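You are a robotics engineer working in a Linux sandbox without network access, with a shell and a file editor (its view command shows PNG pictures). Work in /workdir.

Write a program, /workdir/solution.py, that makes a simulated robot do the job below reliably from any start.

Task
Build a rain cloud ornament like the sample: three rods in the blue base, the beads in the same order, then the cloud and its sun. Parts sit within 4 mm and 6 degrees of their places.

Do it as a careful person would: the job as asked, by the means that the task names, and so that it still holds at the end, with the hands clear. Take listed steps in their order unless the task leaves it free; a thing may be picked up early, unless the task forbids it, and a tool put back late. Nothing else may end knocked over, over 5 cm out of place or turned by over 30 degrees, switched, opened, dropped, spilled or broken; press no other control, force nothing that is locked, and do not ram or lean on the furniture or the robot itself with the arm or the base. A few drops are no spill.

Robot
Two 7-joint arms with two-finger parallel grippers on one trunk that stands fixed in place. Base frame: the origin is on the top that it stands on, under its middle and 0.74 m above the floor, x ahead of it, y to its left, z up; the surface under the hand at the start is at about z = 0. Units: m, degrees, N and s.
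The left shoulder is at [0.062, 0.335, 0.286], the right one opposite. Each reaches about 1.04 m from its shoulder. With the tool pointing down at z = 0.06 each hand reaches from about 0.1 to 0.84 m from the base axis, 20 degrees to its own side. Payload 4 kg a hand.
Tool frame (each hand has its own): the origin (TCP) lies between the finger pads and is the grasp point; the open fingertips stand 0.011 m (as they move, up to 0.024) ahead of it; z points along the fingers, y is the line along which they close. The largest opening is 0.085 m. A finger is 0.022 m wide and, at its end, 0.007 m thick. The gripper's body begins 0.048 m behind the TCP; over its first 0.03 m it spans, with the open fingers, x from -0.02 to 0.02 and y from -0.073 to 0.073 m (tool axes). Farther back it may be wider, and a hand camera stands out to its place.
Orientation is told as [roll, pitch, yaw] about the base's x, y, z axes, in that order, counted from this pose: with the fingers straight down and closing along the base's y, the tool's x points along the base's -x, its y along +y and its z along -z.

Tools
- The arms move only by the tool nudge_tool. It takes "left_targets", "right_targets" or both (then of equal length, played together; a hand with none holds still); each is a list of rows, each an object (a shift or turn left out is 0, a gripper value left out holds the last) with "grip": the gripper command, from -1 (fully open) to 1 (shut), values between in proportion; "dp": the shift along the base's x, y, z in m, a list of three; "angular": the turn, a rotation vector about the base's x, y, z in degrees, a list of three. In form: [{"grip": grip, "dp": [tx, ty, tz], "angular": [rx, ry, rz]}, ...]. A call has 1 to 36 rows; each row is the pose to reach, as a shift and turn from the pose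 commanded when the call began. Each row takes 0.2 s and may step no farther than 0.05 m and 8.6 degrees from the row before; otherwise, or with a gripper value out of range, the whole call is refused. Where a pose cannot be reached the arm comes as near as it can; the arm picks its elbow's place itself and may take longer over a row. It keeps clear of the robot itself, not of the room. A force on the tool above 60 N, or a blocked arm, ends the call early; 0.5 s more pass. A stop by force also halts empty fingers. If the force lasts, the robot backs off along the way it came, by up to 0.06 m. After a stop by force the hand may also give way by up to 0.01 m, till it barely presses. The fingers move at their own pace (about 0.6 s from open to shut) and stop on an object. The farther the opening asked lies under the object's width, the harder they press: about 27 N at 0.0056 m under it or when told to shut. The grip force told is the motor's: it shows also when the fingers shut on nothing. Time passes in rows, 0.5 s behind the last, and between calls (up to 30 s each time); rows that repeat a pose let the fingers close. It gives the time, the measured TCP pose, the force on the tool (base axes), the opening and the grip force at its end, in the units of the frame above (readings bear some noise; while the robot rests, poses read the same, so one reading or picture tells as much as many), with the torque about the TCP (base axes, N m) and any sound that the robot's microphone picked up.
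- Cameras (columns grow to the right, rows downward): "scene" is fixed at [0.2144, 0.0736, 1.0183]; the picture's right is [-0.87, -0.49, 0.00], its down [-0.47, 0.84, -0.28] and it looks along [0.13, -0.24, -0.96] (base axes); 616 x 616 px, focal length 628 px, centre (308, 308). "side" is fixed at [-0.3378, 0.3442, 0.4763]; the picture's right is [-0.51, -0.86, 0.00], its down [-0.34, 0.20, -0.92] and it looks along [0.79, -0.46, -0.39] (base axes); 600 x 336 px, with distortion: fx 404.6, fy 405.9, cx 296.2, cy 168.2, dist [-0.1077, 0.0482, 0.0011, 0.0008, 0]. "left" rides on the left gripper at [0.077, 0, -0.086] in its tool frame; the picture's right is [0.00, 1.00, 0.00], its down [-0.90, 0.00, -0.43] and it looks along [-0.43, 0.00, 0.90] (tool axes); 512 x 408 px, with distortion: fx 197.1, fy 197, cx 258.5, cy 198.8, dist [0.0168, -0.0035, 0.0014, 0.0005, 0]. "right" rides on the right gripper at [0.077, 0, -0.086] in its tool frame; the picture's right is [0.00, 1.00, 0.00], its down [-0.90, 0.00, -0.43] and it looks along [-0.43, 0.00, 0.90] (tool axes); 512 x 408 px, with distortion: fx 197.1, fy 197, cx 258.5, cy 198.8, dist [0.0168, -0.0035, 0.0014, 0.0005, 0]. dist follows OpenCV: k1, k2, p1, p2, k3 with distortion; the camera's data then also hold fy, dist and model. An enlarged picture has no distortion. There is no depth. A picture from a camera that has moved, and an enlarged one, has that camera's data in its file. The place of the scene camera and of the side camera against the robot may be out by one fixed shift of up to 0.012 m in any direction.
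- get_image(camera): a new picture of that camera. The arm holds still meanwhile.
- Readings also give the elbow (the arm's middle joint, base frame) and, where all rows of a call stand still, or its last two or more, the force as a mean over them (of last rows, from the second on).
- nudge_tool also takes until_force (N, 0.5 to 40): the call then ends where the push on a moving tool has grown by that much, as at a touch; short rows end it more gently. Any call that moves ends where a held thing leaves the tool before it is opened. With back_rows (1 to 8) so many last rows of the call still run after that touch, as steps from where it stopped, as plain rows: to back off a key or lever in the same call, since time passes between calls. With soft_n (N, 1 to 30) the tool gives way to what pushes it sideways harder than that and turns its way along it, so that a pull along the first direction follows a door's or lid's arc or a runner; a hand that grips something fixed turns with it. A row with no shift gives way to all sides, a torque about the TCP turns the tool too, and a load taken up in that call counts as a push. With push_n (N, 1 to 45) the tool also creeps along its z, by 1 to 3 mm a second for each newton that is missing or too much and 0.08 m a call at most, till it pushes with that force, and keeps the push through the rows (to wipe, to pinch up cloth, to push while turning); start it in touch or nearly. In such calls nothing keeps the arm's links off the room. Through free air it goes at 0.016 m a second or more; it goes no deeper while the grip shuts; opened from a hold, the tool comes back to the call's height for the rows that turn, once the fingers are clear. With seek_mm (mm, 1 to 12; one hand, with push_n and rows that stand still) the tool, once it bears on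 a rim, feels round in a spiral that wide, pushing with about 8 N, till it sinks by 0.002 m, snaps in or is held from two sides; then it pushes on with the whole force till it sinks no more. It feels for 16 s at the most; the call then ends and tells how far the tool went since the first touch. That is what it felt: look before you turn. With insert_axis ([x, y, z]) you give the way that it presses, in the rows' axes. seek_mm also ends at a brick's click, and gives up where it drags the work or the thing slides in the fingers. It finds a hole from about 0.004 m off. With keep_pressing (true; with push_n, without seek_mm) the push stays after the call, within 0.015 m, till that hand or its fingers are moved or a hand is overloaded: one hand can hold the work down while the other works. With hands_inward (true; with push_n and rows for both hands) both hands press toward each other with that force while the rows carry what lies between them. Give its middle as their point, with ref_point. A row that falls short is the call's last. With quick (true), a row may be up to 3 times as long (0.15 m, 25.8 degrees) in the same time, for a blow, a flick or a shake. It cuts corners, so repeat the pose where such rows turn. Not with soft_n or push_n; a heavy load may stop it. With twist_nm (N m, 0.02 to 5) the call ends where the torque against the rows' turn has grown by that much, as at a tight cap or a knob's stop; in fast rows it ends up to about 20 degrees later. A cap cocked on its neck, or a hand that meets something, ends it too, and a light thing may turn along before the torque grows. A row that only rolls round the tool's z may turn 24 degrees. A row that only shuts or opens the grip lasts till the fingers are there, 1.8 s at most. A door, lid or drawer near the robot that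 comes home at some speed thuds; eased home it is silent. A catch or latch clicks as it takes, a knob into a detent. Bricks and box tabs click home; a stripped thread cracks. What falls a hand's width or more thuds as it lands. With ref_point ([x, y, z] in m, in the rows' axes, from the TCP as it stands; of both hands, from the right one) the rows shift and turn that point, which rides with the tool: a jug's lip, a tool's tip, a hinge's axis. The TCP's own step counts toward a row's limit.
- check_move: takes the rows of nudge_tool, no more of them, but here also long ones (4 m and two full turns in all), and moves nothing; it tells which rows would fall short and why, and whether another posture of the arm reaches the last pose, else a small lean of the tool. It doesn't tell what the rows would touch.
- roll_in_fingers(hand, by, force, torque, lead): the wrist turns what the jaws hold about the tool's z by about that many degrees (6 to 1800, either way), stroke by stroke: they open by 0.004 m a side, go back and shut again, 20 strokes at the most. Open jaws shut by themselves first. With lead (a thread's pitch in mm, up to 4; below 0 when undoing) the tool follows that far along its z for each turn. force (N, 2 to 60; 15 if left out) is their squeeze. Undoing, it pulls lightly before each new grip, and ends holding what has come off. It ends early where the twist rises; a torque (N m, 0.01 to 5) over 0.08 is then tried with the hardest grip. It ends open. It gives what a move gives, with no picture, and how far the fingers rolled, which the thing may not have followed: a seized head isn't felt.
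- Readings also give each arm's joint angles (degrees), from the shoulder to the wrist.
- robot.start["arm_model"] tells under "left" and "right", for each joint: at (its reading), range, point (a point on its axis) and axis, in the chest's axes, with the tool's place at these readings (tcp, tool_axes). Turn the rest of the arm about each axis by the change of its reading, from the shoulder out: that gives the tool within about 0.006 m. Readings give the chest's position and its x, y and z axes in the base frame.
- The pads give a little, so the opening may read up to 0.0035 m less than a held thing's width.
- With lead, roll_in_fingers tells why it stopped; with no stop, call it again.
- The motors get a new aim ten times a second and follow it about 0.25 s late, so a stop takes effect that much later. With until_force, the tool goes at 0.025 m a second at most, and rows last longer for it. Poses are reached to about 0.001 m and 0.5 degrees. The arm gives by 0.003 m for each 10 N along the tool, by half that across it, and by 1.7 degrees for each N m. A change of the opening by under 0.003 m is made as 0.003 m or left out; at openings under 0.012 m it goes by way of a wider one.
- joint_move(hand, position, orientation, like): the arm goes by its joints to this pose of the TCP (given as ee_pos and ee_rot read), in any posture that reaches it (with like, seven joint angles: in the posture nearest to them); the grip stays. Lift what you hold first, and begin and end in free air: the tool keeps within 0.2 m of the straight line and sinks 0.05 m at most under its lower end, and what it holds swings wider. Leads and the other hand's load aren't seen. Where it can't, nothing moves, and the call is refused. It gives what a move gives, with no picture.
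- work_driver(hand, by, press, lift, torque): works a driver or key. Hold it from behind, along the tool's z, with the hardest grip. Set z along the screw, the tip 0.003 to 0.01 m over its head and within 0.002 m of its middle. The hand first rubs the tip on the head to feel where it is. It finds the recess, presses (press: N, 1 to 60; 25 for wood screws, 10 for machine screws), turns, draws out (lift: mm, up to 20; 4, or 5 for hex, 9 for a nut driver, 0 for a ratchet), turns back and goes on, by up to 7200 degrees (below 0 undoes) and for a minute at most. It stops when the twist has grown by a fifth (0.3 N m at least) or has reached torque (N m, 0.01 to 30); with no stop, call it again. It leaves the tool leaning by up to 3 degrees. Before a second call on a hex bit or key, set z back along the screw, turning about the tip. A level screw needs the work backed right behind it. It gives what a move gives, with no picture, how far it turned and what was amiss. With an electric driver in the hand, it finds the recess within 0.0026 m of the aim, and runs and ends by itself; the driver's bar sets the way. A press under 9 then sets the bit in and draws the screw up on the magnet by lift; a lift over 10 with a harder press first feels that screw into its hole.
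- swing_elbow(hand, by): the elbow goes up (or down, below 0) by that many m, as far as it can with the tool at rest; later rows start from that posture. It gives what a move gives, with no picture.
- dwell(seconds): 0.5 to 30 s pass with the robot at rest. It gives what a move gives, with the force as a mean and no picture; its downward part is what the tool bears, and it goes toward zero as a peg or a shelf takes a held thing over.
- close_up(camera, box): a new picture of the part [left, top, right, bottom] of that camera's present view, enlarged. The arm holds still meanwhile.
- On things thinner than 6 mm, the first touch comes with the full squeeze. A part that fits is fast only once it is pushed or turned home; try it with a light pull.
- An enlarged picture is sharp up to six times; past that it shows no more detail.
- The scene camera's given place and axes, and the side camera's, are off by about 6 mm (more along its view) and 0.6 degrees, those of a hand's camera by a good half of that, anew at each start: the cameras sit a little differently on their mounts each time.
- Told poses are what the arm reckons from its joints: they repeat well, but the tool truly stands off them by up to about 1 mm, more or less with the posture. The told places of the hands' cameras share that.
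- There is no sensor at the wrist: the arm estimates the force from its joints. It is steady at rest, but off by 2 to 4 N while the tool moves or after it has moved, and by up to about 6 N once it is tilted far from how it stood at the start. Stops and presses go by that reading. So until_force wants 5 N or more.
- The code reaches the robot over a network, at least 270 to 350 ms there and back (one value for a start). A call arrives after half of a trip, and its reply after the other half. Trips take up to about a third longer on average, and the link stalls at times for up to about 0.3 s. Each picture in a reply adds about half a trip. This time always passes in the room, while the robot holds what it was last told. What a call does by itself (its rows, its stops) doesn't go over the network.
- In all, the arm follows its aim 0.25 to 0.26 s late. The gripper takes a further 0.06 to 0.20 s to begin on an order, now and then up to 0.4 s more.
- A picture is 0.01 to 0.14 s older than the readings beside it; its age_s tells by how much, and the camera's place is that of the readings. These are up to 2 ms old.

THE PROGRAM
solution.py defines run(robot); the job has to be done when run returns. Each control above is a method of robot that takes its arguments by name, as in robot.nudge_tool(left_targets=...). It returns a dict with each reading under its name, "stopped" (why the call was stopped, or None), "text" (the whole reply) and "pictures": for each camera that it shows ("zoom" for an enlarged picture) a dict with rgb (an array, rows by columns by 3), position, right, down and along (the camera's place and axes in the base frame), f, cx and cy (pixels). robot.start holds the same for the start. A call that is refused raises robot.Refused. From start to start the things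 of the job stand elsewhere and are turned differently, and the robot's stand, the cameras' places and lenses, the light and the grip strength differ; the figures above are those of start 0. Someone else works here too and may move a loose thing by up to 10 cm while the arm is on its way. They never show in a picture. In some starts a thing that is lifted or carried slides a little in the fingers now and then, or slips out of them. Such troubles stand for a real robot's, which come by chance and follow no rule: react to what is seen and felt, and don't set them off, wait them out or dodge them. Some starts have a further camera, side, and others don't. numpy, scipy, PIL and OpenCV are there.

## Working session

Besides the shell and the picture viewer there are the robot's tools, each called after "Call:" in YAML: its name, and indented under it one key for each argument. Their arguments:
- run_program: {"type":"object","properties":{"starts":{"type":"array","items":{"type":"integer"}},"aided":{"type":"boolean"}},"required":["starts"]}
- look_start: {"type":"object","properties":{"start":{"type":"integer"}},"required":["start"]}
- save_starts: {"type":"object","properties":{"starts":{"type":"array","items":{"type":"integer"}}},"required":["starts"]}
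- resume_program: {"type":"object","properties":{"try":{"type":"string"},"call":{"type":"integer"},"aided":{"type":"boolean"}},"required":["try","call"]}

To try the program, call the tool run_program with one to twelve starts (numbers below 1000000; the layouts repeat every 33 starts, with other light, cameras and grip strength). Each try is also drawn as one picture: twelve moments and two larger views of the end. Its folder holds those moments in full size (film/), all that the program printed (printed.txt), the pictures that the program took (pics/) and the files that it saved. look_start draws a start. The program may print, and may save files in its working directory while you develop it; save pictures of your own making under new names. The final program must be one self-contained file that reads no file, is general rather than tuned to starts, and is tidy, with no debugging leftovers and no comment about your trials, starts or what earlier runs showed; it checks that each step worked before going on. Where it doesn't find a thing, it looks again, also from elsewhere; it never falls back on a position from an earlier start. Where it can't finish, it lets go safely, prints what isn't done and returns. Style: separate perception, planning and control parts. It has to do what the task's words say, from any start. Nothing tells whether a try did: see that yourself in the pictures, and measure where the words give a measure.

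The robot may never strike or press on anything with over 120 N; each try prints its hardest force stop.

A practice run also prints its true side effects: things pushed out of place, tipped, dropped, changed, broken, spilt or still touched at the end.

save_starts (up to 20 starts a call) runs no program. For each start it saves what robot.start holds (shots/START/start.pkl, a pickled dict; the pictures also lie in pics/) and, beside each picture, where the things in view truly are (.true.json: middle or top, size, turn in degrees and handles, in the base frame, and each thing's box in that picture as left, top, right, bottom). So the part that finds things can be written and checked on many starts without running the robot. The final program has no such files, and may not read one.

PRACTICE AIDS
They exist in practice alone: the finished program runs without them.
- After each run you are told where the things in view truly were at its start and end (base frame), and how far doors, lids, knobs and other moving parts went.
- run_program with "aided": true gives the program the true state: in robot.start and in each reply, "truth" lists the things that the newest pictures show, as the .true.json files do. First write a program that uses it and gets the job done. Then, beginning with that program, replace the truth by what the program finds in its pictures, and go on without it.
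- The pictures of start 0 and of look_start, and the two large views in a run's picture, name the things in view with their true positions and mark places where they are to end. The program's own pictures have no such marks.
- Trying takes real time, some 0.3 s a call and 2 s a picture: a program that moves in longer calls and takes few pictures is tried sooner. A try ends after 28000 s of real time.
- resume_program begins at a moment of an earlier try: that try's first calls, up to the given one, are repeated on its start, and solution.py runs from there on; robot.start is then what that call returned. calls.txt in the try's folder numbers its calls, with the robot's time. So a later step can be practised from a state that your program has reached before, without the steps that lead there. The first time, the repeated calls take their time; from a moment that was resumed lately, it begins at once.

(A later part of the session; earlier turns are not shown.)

```bash
cd /workdir && cat src/20_planning.py
```

```text
# ======================================================================================
# Planning
# ======================================================================================


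class Arm:
    """Kinematics of one arm, in the posture with the elbow straight above its reach."""

    LOW = np.array([-170, -100, -175, 12, -150, 12, -163])
    HIGH = np.array([170, 120, 175, 142, 150, 112, 163])

    def __init__(self, model, chest):
        points = np.array(model["point"]) + chest
        self.side = -np.sign(model["axis"][0][2])
        self.shoulder = np.array([*points[0, :2], points[1, 2]])
        self.links = length(np.diff([*points[1::2], np.add(model["tcp"], chest)], axis=0))

    def chain(self, joints):
        """Elbows, wrists and tool poses for rows of joint angles."""
        q = np.atleast_2d(joints) * [-self.side, 1, self.side, 1, self.side, 1, self.side]
        upper = Rotation.from_euler("ZY", q[:, :2], degrees=True).as_matrix()
        fore = upper @ Rotation.from_euler("ZY", q[:, 2:4], degrees=True).as_matrix()
        tool = fore @ Rotation.from_euler("ZYZ", q[:, 4:] + [0, 0, 180], degrees=True).as_matrix()
        elbows = self.shoulder + self.links[0] * upper[:, :, 2]
        wrists = elbows + self.links[1] * fore[:, :, 2]
        poses = np.tile(np.eye(4), (len(q), 1, 1))
        poses[:, :3, :3] = tool
        poses[:, :3, 3] = wrists + self.links[2] * tool[:, :, 2]
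        return elbows, wrists, poses

    def joints(self, poses):
        """Rows of joint angles for tool poses; out of reach, the elbow comes out straight."""
        poses = np.reshape(poses, (-1, 4, 4))
        upper, fore, hand = self.links
        wrist = poses[:, :3, 3] - hand * poses[:, :3, 2] - self.shoulder
        pan = np.arctan2(wrist[:, 1], wrist[:, 0])
        cosine = (length(wrist) ** 2 - upper ** 2 - fore ** 2) / (2 * upper * fore)
        bend = np.arccos(np.clip(cosine, -1, 1))
        stoop = (np.arctan2(length(wrist[:, :2]), wrist[:, 2])
                 - np.arctan2(fore * np.sin(bend), upper + fore * np.cos(bend)))
        forearm = Rotation.from_euler("ZY", np.c_[pan, stoop + bend]).as_matrix()
        rest = forearm.transpose(0, 2, 1) @ poses[:, :3, :3] * [-1, -1, 1]
        return np.degrees(np.c_[-self.side * pan, stoop, 0 * pan, bend,
                                self.side * np.arctan2(rest[:, 1, 2], rest[:, 0, 2]),
                                np.arccos(np.clip(rest[:, 2, 2], -1, 1)),
                                self.side * np.arctan2(rest[:, 2, 1], -rest[:, 2, 0])])

    def slack(self, joints):
        """Degrees left to the nearest joint limit, for each row."""
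        return np.minimum(joints - self.LOW, self.HIGH - joints).min(axis=-1)


def fingertip_reach(opening):
    """How far the fingertips stand ahead of the TCP: they swing on a link as they close."""
    return np.sqrt(0.0575 ** 2 - (opening / 2 - 0.0057) ** 2) - 0.033


def hand_balls(opening):
    """The hand and wrist as balls (x, y, z, radius) in the tool frame."""
    half, tip = opening / 2 / MM, fingertip_reach(opening) / MM
    side = [(x, half + 3.5, tip - 3.7 - 6 * k, 3.7) for x in (-7.5, -2.5, 2.5, 7.5) for k in range(6)]
    side += [(x, half + y, tip - 0.5, 0.6) for x in (-10.5, 10.5) for y in (0.5, 6.5)]
    side += [(0, half + 7.5, tip - 13 - 7 * k, 7.5) for k in range(5)]
    for x in (-1, 1):
        side += list(np.linspace((5 * x, half + 25, tip - 51, 10), (5 * x, 53 + 0.3 * half, -74, 10), 6))
        side += list(np.linspace((12 * x, half + 6, tip - 64, 8), (12 * x, 14, -80, 8), 5))
        side += [(6 * x, half + 11, tip - 48, 10), (3 * x, 6, -60, 12), (3 * x, 18, -62, 12)]
    side += [(0, 24, -86, 21), (60, 24, -155, 26)]
    ring = np.radians(np.arange(15, 180, 30))
    side += [(26 * np.cos(a), 26 * np.sin(a), -112, 13) for a in ring]
    middle = [(-43, 0, -97, 21), (-43, 0, -112, 21), (81, 0, -100, 21), (55, 0, -118, 12), (0, 0, -140, 40)]
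    middle += [(0, 0, z, 46) for z in range(-175, -320, -28)]
    return np.vstack([side, np.multiply(side, [1, -1, 1, 1]), middle]) * MM


def finger_balls(opening):
    balls = hand_balls(opening)
    return balls[balls[:, 2] > -0.075]


def thing_balls(kind, pose):
    """A thing as balls, in the frame in which its pose is given."""
    balls = []
    for middle, half, rounding in SOLIDS[kind]:
        core = np.array(half) - min(half)
        spans = [np.linspace(-h, h, int(h / 4) + 1 + (h > 0)) for h in core]
        points = place(pose, (np.array(list(itertools.product(*spans))) + middle) * MM)
        balls.append(np.c_[points, np.full(len(points), (rounding + min(half)) * MM)])
    return np.vstack(balls)


def thing_solids(things):
    return [(thing.pose @ shift(*np.multiply(middle, MM)), np.multiply(half, MM), rounding * MM)
            for thing in things for middle, half, rounding in SOLIDS[thing.kind]]


def capsule(start, end, radius):
    way = np.subtract(end, start)
    pose = shift(*(start + way / 2)) @ turn(z=bearing(way)) @ turn(y=angle_between(way, UP))
    return pose, np.array([0, 0, length(way) / 2]), radius


def column_solids(arm):
    return [capsule(arm.shoulder * [1, 1, 0], arm.shoulder, 0.053), (shift(*arm.shoulder), np.zeros(3), 0.078)]


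def arm_solids(arm, joints):
    (elbow,), (wrist,), (tool,) = arm.chain(joints)
    return [capsule(arm.shoulder, elbow, 0.08), capsule(elbow, wrist, 0.075),
            capsule(wrist, place(tool, (0, 0, -0.12)), 0.07),
            (tool @ shift(0.022, 0, -0.08), np.array([0.06, 0.055, 0.085]), 0.04)]


MAST_SOLIDS = [capsule(np.array([-0.01, 0, 0.1]), np.array([-0.15, 0, 0.9]), 0.03),
               (shift(0, 0, 0.02), np.array([0.005, 0.005, 0.02]), 0.042),
               (shift(-0.025, 0, 0.09), np.array([0.09, 0.022, 0.008]), 0.01)]


NO_WALLS = [(1, 0, np.inf)]


class Room:
    """What an arm has to keep clear of: rounded boxes, and walls as (normal, distance)."""

    def __init__(self, solids, walls):
        self.frames = np.array([inverse(pose)[:3] for pose, _, _ in solids], np.float32)
        self.halves = np.array([half for _, half, _ in solids], np.float32)
        self.roundings = np.array([rounding for _, _, rounding in solids], np.float32)
        self.walls = np.array(walls, np.float32)

    def admit(self, points, radii, gap):
        """Moves the walls out where these balls are nearer to them than gap."""
        extent = (points[..., :2] @ self.walls[:, :2].T + radii[:, None]).max(axis=(0, 1))
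        self.walls[:, 2] = np.maximum(self.walls[:, 2], extent + gap)

    def gaps(self, points, radii):
        """For each set of balls (sets x balls x 3), the least distance to anything."""
        flat = points.reshape(-1, 3).T.astype(np.float32)
        nearest = (self.walls[:, 2:] - self.walls[:, :2] @ flat[:2]).min(axis=0)
        for frame, half, rounding in zip(self.frames, self.halves, self.roundings):
            beyond = np.maximum(np.abs(frame[:, :3] @ flat + frame[:, 3:]) - half[:, None], 0)
            nearest = np.minimum(nearest, np.sqrt(np.einsum("ij,ij->j", beyond, beyond)) - rounding)
        return (nearest.reshape(points.shape[:2]) - radii).min(axis=1)


class Space:
    """The poses and paths that are open to one arm, with its hand and load given as balls."""

    def __init__(self, arm, balls, room):
        self.arm, self.balls, self.room = arm, balls, room

    def behind_fingers(self):
        """The same space for all of the arm but its fingers."""
        return Space(self.arm, self.balls[self.balls[:, 2] < -0.05], self.room)

    def body(self, joints):
        """The middles, for each row of joint angles, and the radii of the balls of hand and limbs."""
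        elbows, wrists, poses = self.arm.chain(joints)
        points = np.concatenate([self.balls[:, :3] @ poses[:, :3, :3].transpose(0, 2, 1) + poses[:, None, :3, 3],
                                 np.linspace((self.arm.shoulder + elbows) / 2, elbows, 5, axis=1),
                                 np.linspace(elbows, wrists, 8, axis=1)], axis=1)
        return points, np.r_[self.balls[:, 3], np.full(5, 0.08), np.linspace(0.08, 0.055, 8)]

    def gaps(self, joints):
        """The least distance of arm, hand and load to anything, for rows of joint angles."""
        points, radii = self.body(joints)
        table = (points[:, :, 2] - radii).min(axis=1)
        from_column = points[:, :len(self.balls)] - self.arm.shoulder
        from_column[:, :, 2] = np.maximum(from_column[:, :, 2], 0)
        column = (length(from_column) - self.balls[:, 3]).min(axis=1) - 0.07
        return np.minimum.reduce([self.room.gaps(points, radii), table, column])


class Route:
    """Finds joint waypoints that keep a gap to all things; near either end it may be as tight as it is there."""

    TUCKS = [(-8, 0, 132, 0, 56), (-2, 0, 126, 0, 72), (0, 0, 130, 0, 64)]  # middle joints of an arm drawn in to pan
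    random = np.random.default_rng(0)

    def __init__(self, space, start, end, gap):
        self.space, self.arm, self.start, self.end, self.gap = space, space.arm, start, end, gap
        ends = np.array([start, end])
        space.room.admit(*space.body(ends), gap + 0.002)
        self.end_points, self.end_gaps = self.arm.chain(ends)[2][:, :3, 3], space.gaps(ends)

    def _free(self, start, end):
        count = int((np.abs(end - start) * [1, 1, 1, 1, 0.5, 0.5, 0.2]).max() / 1.2) + 2
        joints = np.linspace(start, end, count)
        distances = length(self.arm.chain(joints)[2][:, None, :3, 3] - self.end_points)
        needed = np.minimum((self.end_gaps - 0.003 + 0.15 * distances).min(axis=1), self.gap)
        return (self.space.gaps(joints) >= needed).all()

    def _lifted(self, joints, height):
        """These joints with the tool raised to a height, and drawn in as far as that needs."""
        pose = self.arm.chain(joints)[2][0]
        pose[2, 3] = max(pose[2, 3], height)
        inward = unit((self.arm.shoulder - pose[:3, 3]) * [1, 1, 0])
        options = self.arm.joints([shift(*(inward * way)) @ pose for way in (0, 0.05, -0.05, 0.1, -0.1, 0.2)])
        usable = self.arm.slack(options) >= min(0, self.arm.slack(joints))
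        usable &= np.abs(options - joints).max(axis=1) < 120
        return options[usable][0] if usable.any() else joints

    def find(self):
        """The waypoints, or None."""
        start, end = self.start, self.end
        tucked = [[np.r_[joints[0], tuck, joints[6]] for joints in (start, end)] for tuck in self.TUCKS]
        for between, height in itertools.product([[], *tucked], (0.0, 0.12, 0.2, 0.26, 0.32, 0.38, 0.44)):
            way = [start, self._lifted(start, height), *between, self._lifted(end, height), end]
            if all(self._free(a, b) for a, b in zip(way, way[1:])):
                return self._shortened(way)
        way = self._explore(start, end)
        return way and self._shortened(way)

    def _explore(self, start, end):
        """Grows a tree of free moves from either end until the two can be joined."""
        random, trees = self.random, [[[start]], [[end]]]
        for attempt in range(1200):
            tree, other = trees[attempt % 2], trees[1 - attempt % 2]
            branch = tree[random.integers(len(tree))]
            node = np.clip(branch[-1] + random.normal(0, [20, 12, 0, 12, 20, 20, 50]) * random.random(),
                           self.arm.LOW, self.arm.HIGH)
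            node = self._lifted(node, random.uniform(0.0, 0.45))
            if not self._free(branch[-1], node):
                continue
            tree.append(branch + [node])
            partner = min(other, key=lambda way: length((way[-1] - node)[:6]))
            if self._free(node, partner[-1]):
                way = tree[-1] + partner[::-1]
                return way[::-1] if attempt % 2 else way
        return None

    def _shortened(self, way):
        kept, at = [way[0]], 0
        while at < len(way) - 1:
            at = next(k for k in range(len(way) - 1, at, -1)
                      if k == at + 1 or self._free(way[at], way[k]))
            kept.append(way[at])
        return kept


@dataclass
class Hold:
    """A way to hold a thing: its pose in the tool frame, and its width between the pads."""
    pose: np.ndarray
    width: float
    cost: float
    grazing: bool  # the thing is so thin that the fingers have to feel for what it lies on


def pinch(frame, tilt, width, cost, inset, aside=0.0, grazing=False):
    """The hold from above a frame of the thing, across its y, with the camera tilted up by tilt."""
    tool = frame @ TOOL_DOWN @ turn(y=tilt) @ shift(-aside, 0, inset - fingertip_reach(width))
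    return Hold(inverse(tool), width, cost, grazing)


def low_pinch(frame, tilt, width, cost, slant, depth, aside):
    """A pinch whose lowest corner reaches depth below the frame while the tool slants so much."""
    aside *= -np.clip(slant / 25, -1, 1)
    inset = (depth - (11 * MM - abs(aside)) * abs(np.sin(np.radians(slant)))) / np.cos(np.radians(slant))
    return pinch(frame, tilt, width, cost, inset, aside, depth < 3 * MM)


def bead_holds(bead):
    belly, lean = shift(z=BEAD_BELLY), bead.lean
    if lean < 30:
        return [low_pinch(belly, tilt, 25 * MM, cost, tilt, 7.3 * MM, 2.5 * MM)
                for tilt, cost in ((12, 0), (0, 0), (-12, 0.7), (24, 1), (-24, 2), (34, 3))]
    return [low_pinch(belly, side * tilt, 25 * MM, abs(tilt - lean) / 30 + cost, side * (tilt - lean), depth, 3.5 * MM)
            for depth, cost in ((9.3 * MM, 0), (7 * MM, 3))
            for tilt in (106, 90, 78, 66, 56, 124, 143, 160, 180) if abs(tilt - lean) < 58
            for side in (1, -1)] + ball_holds(bead)


def ball_holds(bead):
    """Holds on a lying bead from any side, as on a ball; they serve to get it out of a corner."""
    found = []
    for yaw in range(0, 360, 15):
        frame = inverse(bead.pose) @ shift(*bead.middle) @ turn(z=yaw)
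        across = place(inverse(frame), SHAPES["bead"].edges[:, 0])[:, 1]
        frame = frame @ shift(y=(across.min() + across.max()) / 2)
        found += [low_pinch(frame, tilt, np.ptp(across), 4 + (np.ptp(across) / MM - 25) / 5 + abs(tilt) / 15,
                            tilt, 8.8 * MM, abs(tilt) / 10 * MM) for tilt in (0, 15, -15, 30, -30, 45)]
    return found


def cloud_holds(cloud):
    """A standing cloud is taken across its thickness, a lying one across its height."""
    if cloud.lean < 45:
        return [pinch(shift(x * MM, 0, z * MM) @ turn(z=yaw), tilt, 15 * MM, abs(x) / 25 + abs(tilt - 12) / 20, 14 * MM)
                for x, z in ((-3, 36), (-30, 40), (25, 28), (52, 26), (-55, 26))
                for tilt in (12, 0, 24, -12, 40, -30) for yaw in (180, 0)]
    return [low_pinch(shift(x * MM, 0, height / 2) @ turn(x=face) @ turn(z=yaw), tilt, height,
                      abs(x) / 40 + abs(tilt) / 15, tilt, 5.6 * MM, 0)
            for x, height in ((-21, 58.5 * MM), (59, 36.5 * MM))
            for face in (90, -90) for yaw in (0, 180) for tilt in (0, 20, -20, 40, -40)]


def rod_holds(rod):
    """A lying rod is best taken with the camera on the side of its long end."""
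    if rod.lean < 30:
        return [pinch(shift(z=112 * MM), tilt, 6 * MM, abs(tilt) / 12, 16 * MM)
                for tilt in (0, 10, -10, 20, -20, 35, -35)]
    return [low_pinch(shift(z=z * MM), side * (90 - slant), 6 * MM,
                      (112 - z) / 20 + abs(slant - 30) / 20 + 2 * (side + 1), -side * slant, 2.2 * MM, 7 * MM)
            for side in (-1, 1) for z in (112, 92, 72) for slant in (30, 45, 15, 0)]


def sun_holds(sun):
    """A lying sun is taken by its rays, or, to get it out of a corner, by its stem."""
    disc = shift(z=39 * MM)
    tilts = (0, 10, 20, 35) if sun.lean < 30 else (45, 60, 75, 90)
    faces = [pinch(disc, side * tilt, 6 * MM, tilt / 12, 9 * MM) for tilt in tilts for side in (1, -1)]
    spans = [(disc @ turn(y=skew), 38 * MM, abs(skew) / 30, (0, 15, 30, -20)) for skew in (15, -15, 45, -45)]
    spans += [(shift(z=9 * MM), 14 * MM, 3, (0, -15, -30))]
    edges = [low_pinch(frame @ turn(z=90), side * (90 - slant), width, cost + abs(slant) / 20 + (1 - side) / 2,
                       -side * slant, 2.2 * MM, 7 * MM)
             for frame, width, cost, slants in spans for slant in slants for side in (1, -1)]
    return faces if sun.lean < 30 else edges + faces


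def holds(thing):
    """The ways in which a thing, as it stands or lies, may be taken; the surest first."""
    ways = {"bead": bead_holds, "cloud": cloud_holds, "rod": rod_holds, "sun": sun_holds}[thing.kind](thing)
    return sorted(ways, key=lambda hold: hold.cost)


def likenesses(kind, step=15):
    """The turns that leave a thing looking the same; for a round thing, so many degrees apart."""
    return np.array([turn(z=yaw) for yaw in range(0, 360, {"sun": 180, "cloud": 360}.get(kind, step))])


def effort(joints, other):
    """A small cost for the way between postures."""
    return np.abs(joints - other).max(axis=-1) / 150


def descent_costs(space, tools, rise, posture):
    """For each tool pose, how awkward it is to come straight down to it; infinite if impossible."""
    heights = np.r_[0, np.linspace(6 * MM, max(rise, 6 * MM), int(rise / 0.02) + 2)]
    poses = np.array([shift(z=height) for height in heights]) @ tools[:, None]
    joints = space.arm.joints(poses).reshape(len(tools), len(heights), 7)
    slack = space.arm.slack(joints).min(axis=1)
    costs = np.full(len(tools), np.inf)
    usable = np.flatnonzero((slack > 0) & (np.ptp(joints, axis=1).max(axis=1) < 60))
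    if len(usable):
        usable = usable[space.gaps(joints[usable, 0]) > 0.2 * MM]
    if len(usable):
        gaps = space.gaps(joints[usable, 1:].reshape(-1, 7)).reshape(len(usable), -1).min(axis=1)
        roomy = space.behind_fingers().gaps(joints[usable][:, [0, -1]].reshape(-1, 7)).reshape(-1, 2).min(axis=1)
        awkward = (6 * np.exp(-gaps / (2.5 * MM)) + 4 * np.exp(-roomy / (12 * MM)) + 3 * np.exp(-slack[usable] / 6)
                   + np.abs(joints[usable, 0, 6]) / 400 + effort(joints[usable, -1], posture))
        costs[usable] = np.where((gaps > 0.8 * MM) & (roomy > 3 * MM), awkward, np.inf)
    return costs


@dataclass
class Goal:
    """Poses at which a thing may be let go, all at one cost, and the height of the way in from above."""
    poses: np.ndarray
    cost: float
    rise: float


@dataclass
class Transfer:
    cost: float
    thing: Thing
    hold: Hold
    opening: float
    pick: np.ndarray


WIDE_OPEN = 85 * MM
RELEASE_GAP = 8 * MM
PICK_RISE = 0.065


def plan_put(arm, room, grasp, width, goals, posture):
    """The cost of the best way to bring a held thing to one of its goals, and its pose there."""
    space = Space(arm, hand_balls(width + RELEASE_GAP), room)
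    best = np.inf, None
    for goal in goals:
        if goal.cost < best[0] - 0.7:
            costs = goal.cost + descent_costs(space, goal.poses @ inverse(grasp), goal.rise, posture)
            best = min(best, (costs.min(), goal.poses[costs.argmin()]), key=lambda option: option[0])
    return best


def plan_transfer(arm, room, thing, goals, posture, step=15, worst_hold=np.inf):
    """The best way for an arm to take a thing so that it can bring it to a goal, or None."""
    best, turns = None, likenesses(thing.kind, step)
    if thing.kind == "rod":
        turns = np.r_[turns, shift(z=ROD_LENGTH) @ turn(x=180) @ turns]
    for hold in holds(thing):
        if hold.cost > worst_hold or best and hold.cost > best.cost - 1:
            break
        tools = thing.pose @ turns @ inverse(hold.pose)
        cant, picks = np.abs(tools[:, 2, 1]), []
        for spare, penalty in ((16 * MM, 0), (9 * MM, 0.7), (4 * MM, 2.5)):
            opening = min(hold.width + spare, WIDE_OPEN)
            costs = penalty + descent_costs(Space(arm, hand_balls(opening), room), tools, PICK_RISE, posture)
            costs += np.where(cant < 0.6, 6 * cant, np.inf)
            picks.append((costs.min(), opening, tools[costs.argmin()]))
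        pick_cost, opening, pick = min(picks, key=lambda option: option[0])
        if np.isfinite(pick_cost):
            cost = hold.cost + pick_cost + plan_put(arm, room, hold.pose, hold.width, goals, arm.joints(pick)[0])[0]
            if cost < (best.cost if best else np.inf):
                best = Transfer(cost, thing, hold, opening, pick)
    return best


@dataclass(eq=False)
class Seat:
    """A part's place in the ornament: its pose in the base's frame, and how far it slides in."""
    kind: str
    colour: str
    pose: np.ndarray
    entry: float

    HOVER = 14 * MM

    def goals(self, base):
        """A bead may be let go on its rod above its place where the hand can't follow it down."""
        lifts = np.array([0, 4, 12, 20, 30, 40, 48] if self.kind == "bead" else [0]) * MM
        poses = base @ self.pose @ likenesses(self.kind)
        return [Goal(raised(poses, lift), lift / 0.03, self.entry + self.HOVER - lift)
                for lift in lifts if lift == 0 or lift < self.entry - 0.03]

    def mouth(self):
        """Points, in the base's frame, all around what the part goes into or onto."""
        rods = HOLES if self.kind == "cloud" else HOLES[np.abs(HOLES[:, 0] - self.pose[0, 3]) < MM]
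        tips = [(x, 0, ROD_TOP - below * MM) for x in rods[:, 0] for below in (-2, 15)]
        middles = tips if self.kind in ("bead", "cloud") else [place(self.pose, (0, 0, self.entry))]
        ring = np.c_[circle(0, 0, (10 if self.kind == "sun" else 6) * MM, 6), np.zeros(6)]
        return np.vstack([middle + ring for middle in middles])

    def __str__(self):
        return f"{self.colour} {self.kind}".strip()


def plan_seats(order):
    """All seats in the order of work, given the beads' colours rod by rod from the bottom up."""
    rods = (1, 0, 2)
    seats = [Seat("rod", "", shift(*HOLES[rod]) @ shift(z=-HOLE_DEPTH), HOLE_DEPTH) for rod in rods]
    seats += [Seat("bead", order[rod][level], bead_seat(rod, level), ROD_TOP - bead_seat(rod, level)[2, 3])
              for rod in rods for level in range(3)]
    return seats + [Seat("cloud", "", CLOUD_SEAT, POCKET_DEPTH), Seat("sun", "", CLOUD_SEAT @ SUN_IN_CLOUD, SLOT_DEPTH)]


def free_spots(room, arms, count):
    """Poses on the table with the most room around them, well within reach of both arms."""
    cells = PLAN[::4, ::4]
    gaps = room.gaps(cells.reshape(-1, 1, 3) + 0.01 * UP, 0.0).reshape(cells.shape[:2])
    reaches = np.array([length((cells - arm.shoulder)[..., :2]) for arm in arms])
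    scores = np.minimum(gaps, 0.09) - 0.15 * np.abs(reaches - 0.45).max(axis=0)
    ahead = cells[..., 0] > arms[0].shoulder[0] + 0.08
    return [shift(*cells[cell]) for cell in peaks(np.where(ahead & (gaps > 0.04), scores, -1), -0.5, 4)[:count]]


def free_rests(kind, room, arms):
    """Poses in which a part could rest on free spots of the table, facing every way."""
    poses = [spot @ turn(z=yaw) @ rest for spot in free_spots(room, arms, 3) for rest in RESTS[kind]
             for yaw in range(0, 1 if rest is RESTS["bead"][0] else 360, 40)]
    balls = np.array([thing_balls(kind, pose) for pose in poses])
    return [pose for pose, own in zip(poses, balls) if room.gaps(own[None, :, :3], own[:, 3])[0] > 0.015]


def resting_goals(kind, pose, cost):
    return [Goal(raised(pose, lift * MM) @ likenesses(kind), cost + lift, PICK_RISE) for lift in (0.5, 2)]


def plan_look(space, posture, point, distance, azimuths, slant):
    """The cost and the joint angles of the best place from which the hand's camera sees a point.

    The camera stands off the vertical by about slant, toward about one of the azimuths.
    """
    options = list(itertools.product(azimuths, (0, -20, 20, -40, 40), (0, -12, 12), (1, 1.3, 1.7), range(0, 360, 45)))
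    poses = np.array([shift(*point) @ turn(z=azimuth + swerve) @ turn(y=slant + nod) @ TOOL_DOWN @ turn(z=roll)
                      @ shift(-MOUNT[0, 3], 0, -MOUNT[2, 3] - distance * farther)
                      for azimuth, swerve, nod, farther, roll in options])
    joints = space.arm.joints(poses)
    costs = (np.abs(np.array(options)[:, 1:4]) @ [1 / 20, 1 / 12, 3]
             + effort(joints, posture) + np.exp(-space.arm.slack(joints) / 6))
    costs[space.arm.slack(joints) <= 0] = np.inf
    for index in np.argsort(costs)[:np.isfinite(costs).sum()]:
        eye = place(poses[index], MOUNT[:3, 3])
        sight = np.linspace(point + unit(eye - point) * 0.06, eye, 24)[None]
        if space.room.gaps(sight, 0.0)[0] > 0.012 and space.gaps(joints[index])[0] > 0.03:
            own = Room(column_solids(space.arm) + arm_solids(space.arm, joints[index])[:1], NO_WALLS)
            if own.gaps(sight, 0.0)[0] > 0.012:
                return costs[index], joints[index]
    return np.inf, None


def high_posture(arm, inward, stoop=-5, bend=80, nod=0, roll=0):
    """Joint angles with the hand hanging high over the table, panned toward the other arm by inward."""
    pan = arm.side * np.sign(arm.shoulder[1]) * inward
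    return np.array([pan, stoop, 0, bend, 0, 180 - stoop - bend - nod, roll], float)
```

```bash
cd /workdir && cat src/00_head.py src/30_control.py
```

```text
"""Builds the rain cloud ornament after its sample: rods, beads, cloud and sun."""
import contextlib
import copy
import itertools
from collections import Counter
from dataclasses import dataclass

import cv2
import numpy as np
from scipy import ndimage
from scipy.spatial.transform import Rotation

# ======================================================================================
# Geometry and the shapes of the parts (metres, degrees; a pose is a 4 x 4 matrix)
# ======================================================================================

MM = 0.001
UP = np.array([0.0, 0.0, 1.0])


def shift(x=0.0, y=0.0, z=0.0):
    pose = np.eye(4)
    pose[:3, 3] = x, y, z
    return pose


def turn(x=0.0, y=0.0, z=0.0):
    """The pose turned by this rotation vector."""
    pose = np.eye(4)
    pose[:3, :3] = cv2.Rodrigues(np.radians([x, y, z]).astype(float))[0]
    return pose


def place(pose, points):
    """Points of a frame, told in the frame in which its pose is given."""
    return np.asarray(points, float) @ pose[:3, :3].T + pose[:3, 3]


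def inverse(pose):
    return np.linalg.inv(pose)


def length(vectors):
    return np.linalg.norm(vectors, axis=-1)


def unit(vectors):
    return vectors / np.maximum(length(vectors), 1e-12)[..., None]


def bearing(vector):
    return np.degrees(np.arctan2(vector[1], vector[0]))


def angle_between(a, b):
    return np.degrees(np.arccos(np.clip(unit(a) @ unit(b), -1, 1)))


def turn_between(start, end):
    """The rotation vector, in the outer frame, that leads from one pose to the other."""
    return Rotation.from_matrix(end[:3, :3] @ start[:3, :3].T).as_rotvec(degrees=True)


def raised(pose, height):
    return shift(z=height) @ pose


def swung(pose, point, spin):
    """A pose turned about a point by a rotation vector, both told in the outer frame."""
    return shift(*point) @ turn(*spin) @ shift(*-point) @ pose


def straight_line(start, end, step=0.04, turn_step=7.5):
    """Evenly spaced poses after start, up to and including end."""
    way, spin = end[:3, 3] - start[:3, 3], turn_between(start, end)
    count = int(max(length(way) / step, length(spin) / turn_step)) + 1
    return [shift(*(way * part)) @ swung(start, start[:3, 3], spin * part) for part in np.arange(1, count + 1) / count]


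TOOL_DOWN = turn(y=180)
MOUNT = shift(0.0768, 0, -0.0864) @ turn(y=-25.48) @ turn(z=90)  # a hand's camera in its tool frame

# Every part's frame has its origin in the middle of its foot, z up and x along its length.
# The lettered front of the base looks along -y, and the cloud's slot is at its +x end.
BASE_SIZE = np.array([150, 72, 30]) * MM
HOLES = np.array([[-42, 0, 30], [0, 0, 30], [42, 0, 30]]) * MM
HOLE_DEPTH = 24 * MM
ROD_LENGTH = 132 * MM
BEAD_HEIGHT = 27 * MM
BEAD_BELLY = 9 * MM
POCKET_DEPTH = 16 * MM
SLOT = np.array([41.9, 0, 36.1]) * MM
SLOT_DEPTH = 14 * MM
ROD_TOP = BASE_SIZE[2] - HOLE_DEPTH + ROD_LENGTH
CLOUD_SEAT = shift(z=ROD_TOP - POCKET_DEPTH)
SUN_IN_CLOUD = shift(*SLOT) @ shift(z=-SLOT_DEPTH)
BASE_IN_SAMPLE = shift(z=40 * MM)
RODS_IN_HOLDER = [shift(x * MM, 50 * MM, 10 * MM) for x in (-55, -10, 35)]
SUN_IN_HOLDER = shift(55 * MM, 5 * MM, 10 * MM)


def bead_seat(rod, level):
    return shift(*HOLES[rod]) @ shift(z=level * BEAD_HEIGHT)


# How each part can rest on a flat surface, with its middle over the origin.
RESTS = {
    "bead": [shift(), shift(z=10.4 * MM) @ turn(y=111) @ shift(z=-12.5 * MM)],
    "cloud": [shift()] + [shift(z=7.4 * MM) @ turn(x=face) @ shift(z=-29 * MM) for face in (90, -90)],
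    "rod": [shift(z=3 * MM) @ turn(y=90) @ shift(z=-ROD_LENGTH / 2)],
    "sun": [shift(z=3 * MM) @ turn(x=90) @ shift(z=-39 * MM), shift()],
}
# A bead may also stay on its belly, and a sun on its rim or leaning on something with its head or either side.
ODD_RESTS = {
    "bead": [shift(z=12 * MM) @ turn(y=97) @ shift(z=-12.5 * MM)],
    "sun": [shift(z=height * MM) @ tilt @ shift(z=-39 * MM) for height, tilt in (
        (19, turn(y=71)), (22, turn(x=50)), (10, turn(y=30) @ turn(x=90)), (10, turn(y=-30) @ turn(x=90)))],
}

# Rounded boxes that enclose each kind of thing: middle, half sizes, rounding (mm).
SOLIDS = {
    "base": [((0, 0, 15), (75, 36, 15), 0)],
    "rod": [((0, 0, 66), (0, 0, 63), 3)],
    "bead": [((0, 0, 12.5), (0, 0, 3.5), 12.5)],
    "cloud": [((0, 0, 18), (72.5, 7.5, 18), 0), ((-29, 0, 45), (22, 7.5, 13), 0), ((6, 0, 41), (18, 7.5, 10), 0)],
    "sun": [((0, 0, 39), (19, 3, 19), 0), ((0, 0, 10), (7, 3, 10), 0)],
    "holder": [((0, 0, 12.5), (85, 65, 12.5), 0), ((-10, 50, 20), (65, 12.5, 20), 0)],
    "board": [((0, 0, 6), (75, 75, 6), 0)] + [((x, y, 14), (0, 0, 4), 2.5)
                                              for x in (-48, 0, 48) for y in (-48, 0, 48)],
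    "sample": [((0, 0, 20), (90, 50, 20), 0), ((0, 0, 55), (75, 36, 15), 2), ((0, 0, 157), (70, 10, 85), 6)],
}


@dataclass(eq=False)
class Thing:
    kind: str
    pose: np.ndarray
    colour: str = ""
    seat: np.ndarray = None  # its pose in the base's frame, once it is part of the ornament

    @property
    def middle(self):
        return place(self.pose, np.array(SOLIDS[self.kind][0][0]) * MM)

    @property
    def lean(self):
        return angle_between(self.pose[:3, 2], UP)

    def __str__(self):
        return f"{self.colour} {self.kind}".strip()


class Setback(Exception):
    """A step did not work out; the scene has to be looked at afresh."""


# ======================================================================================
# Control
# ======================================================================================


class Hand:
    """One arm with its gripper and camera: sends the orders and keeps the newest readings."""

    def __init__(self, robot, name):
        self.robot, self.name = robot, name
        self.arm = Arm(robot.start["arm_model"][name], np.array(robot.start["chest position"]))
        self.camera = Camera(MOUNT, np.zeros(3))
        self.lens = robot.get_image(camera=name)["pictures"][name]
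        self.load = None  # the thing that is held, with its pose in the tool frame
        self._read(robot.start)
        self.aim = self.pose

    def _read(self, reply):
        self.pose = shift(*reply[f"{self.name}_ee_pos"])
        self.pose[:3, :3] = (Rotation.from_euler("xyz", reply[f"{self.name}_ee_rot"], degrees=True).as_matrix()
                             @ TOOL_DOWN[:3, :3])
        self.joints = np.array(reply[f"{self.name}_joint angles"])
        self.opening = reply[f"{self.name}_grip_width"]
        self.stopped = reply["stopped"]

    def follow(self, poses, opening=None, **options):
        """Plays poses as rows; tells whether they all ran without a stop."""
        for first in range(0, len(poses), 36):
            batch = poses[first:first + 36]
            rows = [{"dp": (pose[:3, 3] - self.aim[:3, 3]).tolist(), "angular": turn_between(self.aim, pose).tolist()}
                    for pose in batch]
            if opening is not None:
                rows[0]["grip"] = float(np.clip(1 - 2 * opening / WIDE_OPEN, -1, 1))
            self._read(self.robot.nudge_tool(**{f"{self.name}_targets": rows}, **options))
            if self.stopped or length(self.pose[:3, 3] - batch[-1][:3, 3]) > 6 * MM:
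                self.aim = self.pose
                return False
            self.aim = batch[-1]
        return True

    def move(self, pose, step=0.025, **options):
        return self.follow(straight_line(self.aim, pose, step), **options)

    def feel(self, pose, step, force=7):
        """Moves slowly and stops at a touch; tells whether it got there without one."""
        return self.move(pose, step, until_force=force)

    def grip(self, opening):
        self.follow([self.aim], opening)

    def holding(self):
        """Whether the fingers are still kept apart by their load."""
        return self.opening > {"bead": 17, "cloud": 11}.get(self.load.kind, 3) * MM

    def posture(self):
        """The joint angles for the present pose with the elbow set upright."""
        joints = self.arm.joints(self.aim)[0]
        joints[6] += 360 * round((self.joints[4] + self.joints[6] - joints[4] - joints[6]) / 360)
        return joints

    def set_posture(self, joints):
        pose = self.arm.chain(joints)[2][0]
        angles = Rotation.from_matrix((pose @ TOOL_DOWN)[:3, :3]).as_euler("xyz", degrees=True)
        try:
            self._read(self.robot.joint_move(hand=self.name, position=pose[:3, 3].tolist(),
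                                             orientation=angles.tolist(), like=joints.tolist()))
        except self.robot.Refused:
            count = int(np.abs(joints - self.posture()).max() / 5) + 2
            poses = [self.aim, *self.arm.chain(np.linspace(self.posture(), joints, count)[1:])[2]]
            return self.follow([row for pair in zip(poses, poses[1:]) for row in straight_line(*pair)])
        self.aim = self.pose if self.stopped else pose
        return not self.stopped

    def travel(self, start, end):
        """Goes from one posture to another, in legs over which the tool stays near the straight line."""
        for legs in itertools.count(int(np.abs(end - start).max() / 160) + 1):
            points = self.arm.chain(np.linspace(start, end, 2 * legs + 1))[2][:, :3, 3]
            bulges = points[1::2] - (points[:-1:2] + points[2::2]) / 2
            if length(bulges).max() < 0.12 and bulges[:, 2].min() > -0.03:
                return all(self.set_posture(joints) for joints in np.linspace(start, end, legs + 1)[1:])

    def view(self, box):
        """A view of a part of the camera's picture. Later moves count from the pose that it tells."""
        picture = self.robot.close_up(camera=self.name, box=[int(edge) for edge in box])["pictures"]["zoom"]
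        view = View(picture, self.camera, self.opening, self.pose[:3, 3])
        note(hand=self.name, tcp=self.pose[:3, 3], opening=self.opening, mount=self.camera.mount, cast=self.camera.cast)  # DEV
        self.aim = view.tool
        return view

    def view_of(self, points, margin):
        """A view enlarged to just hold some points and a margin around them."""
        local = place(inverse(self.pose @ self.camera.mount), np.reshape(points, (-1, 3)))
        scales = self.lens["f"] / np.maximum(local[:, 2:], 0.03)
        size = np.array(self.lens["rgb"].shape[1::-1])
        pixels = np.clip(local[:, :2] * scales + (self.lens["cx"], self.lens["cy"]), 0, size)
        low, high = (pixels - margin * scales).min(axis=0), (pixels + margin * scales).max(axis=0)
        half = np.clip(((high - low) / size).max(), 1 / 6, 1) * size / 2
        middle = np.clip((low + high) / 2, half, size - half)
        return self.view([*(middle - half), *(middle + half)])

    def view_of_load(self):
        return self.view_of(outline_points(self.load.kind, self.pose @ self.load.pose), 0.012)

    def would_see(self, poses, points):
        """For each tool pose, the share of the points that the camera would see past fingers and load."""
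        balls = np.r_[finger_balls(self.opening), thing_balls(self.load.kind, self.load.pose)]
        field = 0.46 * np.array(self.lens["rgb"].shape[1::-1]) / self.lens["f"]
        shares = []
        for pose in poses:
            local = place(inverse(pose @ self.camera.mount), points)
            framed = (np.abs(local[:, :2]) < field * local[:, 2:]).all(axis=1)
            shares.append((framed & in_the_open(self.camera.mount[:3, 3], place(inverse(pose), points), balls)).mean())
        return np.array(shares)

    def panorama(self):
        """Two overlapping views of all that the camera sees beyond the fingers."""
        height, width = self.lens["rgb"].shape[:2]
        return [self.view([left * width, 0, (left + 0.53) * width, 0.53 * height]) for left in (0, 0.47)]


class Arms:
    """Moves either hand through the scene, the other arm making way."""

    TRAVEL_GAP = 0.025
    NARROW_GAP = 0.01

    def __init__(self, hands, scene):
        self.hands, self.scene = hands, scene

    def other(self, hand):
        return self.hands[1 - self.hands.index(hand)]

    def room(self, hand, without=(), leeway=0.0, other_postures=()):
        other = self.other(hand).arm
        limbs = [solid for joints in other_postures for solid in arm_solids(other, joints)]
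        return self.scene.room(without, column_solids(other) + limbs, leeway)

    def space(self, hand, **options):
        balls = hand_balls(hand.opening)
        if hand.load:
            balls = np.vstack([balls, thing_balls(hand.load.kind, hand.load.pose)])
        return Space(hand.arm, balls, self.room(hand, **options))

    def draw_in(self, hand):
        """Brings a hand from where it starts up and toward its own shoulder, which no wall can bar."""
        outward = (hand.aim[:3, 3] - hand.arm.shoulder) * (1, 1, 0)
        above = raised(hand.aim, 0.04)
        high = shift(*(unit(outward) * min(0, 0.36 - length(outward)))) @ raised(hand.aim, 0.44 - hand.aim[2, 3])
        hand.follow(straight_line(hand.aim, above) + straight_line(above, high), WIDE_OPEN)
        hand.set_posture(np.clip(hand.posture(), Arm.LOW, Arm.HIGH))
        hand.travel(hand.posture(), np.r_[hand.posture()[0], high_posture(hand.arm, 0)[1:]])

    def make_way(self, idle, postures, outward=False):
        """Parks the idle arm clear of postures of the other, unless it is clear already; or else turned outward."""
        beside = Room([solid for joints in postures for solid in arm_solids(self.other(idle).arm, joints)], NO_WALLS)
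        space = self.space(idle)
        if beside.gaps(*space.body(idle.joints))[0] > 0.09 and not outward:
            return
        parks = np.array([high_posture(idle.arm, inward, *form) for inward in range(-105, 1 if outward else 120, 15)
                          for form in ((-5, 80), (-8, 118), (-8, 50, 28))])
        parks = np.r_[[idle.joints], parks[space.gaps(parks) > 0.015]]
        points, radii = space.body(parks)
        clearances = [beside.gaps(points[:, :count], radii[:count]) for count in (len(space.balls), None)]
        costs = 0.1 * effort(parks, idle.joints) - np.minimum(clearances, 0.25).mean(axis=0)
        costs[0] += 1 if outward else -0.02
        for index in itertools.takewhile(bool, np.argsort(costs)[:4]):
            way = self._route(idle, parks[index], self.TRAVEL_GAP)
            if way:
                self._travel(idle, way)
                return

    def _route(self, hand, joints, gap):
        way = Route(self.space(hand, other_postures=[self.other(hand).joints]), hand.posture(), joints, gap).find()
        if not way: note('NO WAY', hand.name, hand.posture(), joints)  # DEV
        return way

    def _travel(self, hand, way):
        """Goes along waypoints. From something unseen that stops it, the hand backs off and keeps away."""
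        for start, end in zip(way, way[1:]):
            if not hand.travel(start, end):
                if hand.stopped and (not hand.load or hand.holding()):
                    here, ahead = hand.arm.chain([hand.posture(), 0.95 * hand.posture() + 0.05 * end])[2][:, :3, 3]
                    spot = here + 0.1 * unit(ahead - here)
                    self.scene.fixed.append(capsule(spot, spot + 0.15 * UP, 0.01))
                    hand.travel(hand.posture(), start)
                return False
        return True

    def go(self, hand, joints):
        """Goes to a posture; if need be, with the other arm turned away and by a narrower way."""
        for outward, gap in ((False, self.TRAVEL_GAP), (True, self.TRAVEL_GAP), (False, self.NARROW_GAP)):
            self.make_way(self.other(hand), np.linspace(hand.posture(), joints, 6)[1:], outward)
            way = self._route(hand, joints, gap) if np.abs(hand.joints - joints).max() > 1 else [joints]
            if way:
                break
        if not way or not self._travel(hand, way):
            raise Setback(f"the {hand.name} arm did not get through")

    def go_to(self, hand, pose):
        """Goes to a tool pose: in a straight line if it is close by."""
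        if length(pose[:3, 3] - hand.aim[:3, 3]) > 0.02 or length(turn_between(hand.aim, pose)) > 8:
            self.go(hand, hand.arm.joints(pose)[0])
        elif not hand.move(pose):
            raise Setback(f"the {hand.name} hand was stopped")

    def withdraw(self, hand, height=0.2):
        """Lifts a hand straight up, as far toward a height as it is free to go."""
        space = self.space(hand, leeway=1, other_postures=[self.other(hand).joints])
        poses = straight_line(hand.aim, raised(hand.aim, max(height - hand.aim[2, 3], 0.0)), 0.02)
        joints = hand.arm.joints(poses)
        gaps = space.gaps(joints)
        free = (hand.arm.slack(joints) > -3) & (gaps >= min(gaps[0], 0.01) - MM)
        hand.follow(poses[:np.append(free, False).argmin()])
```

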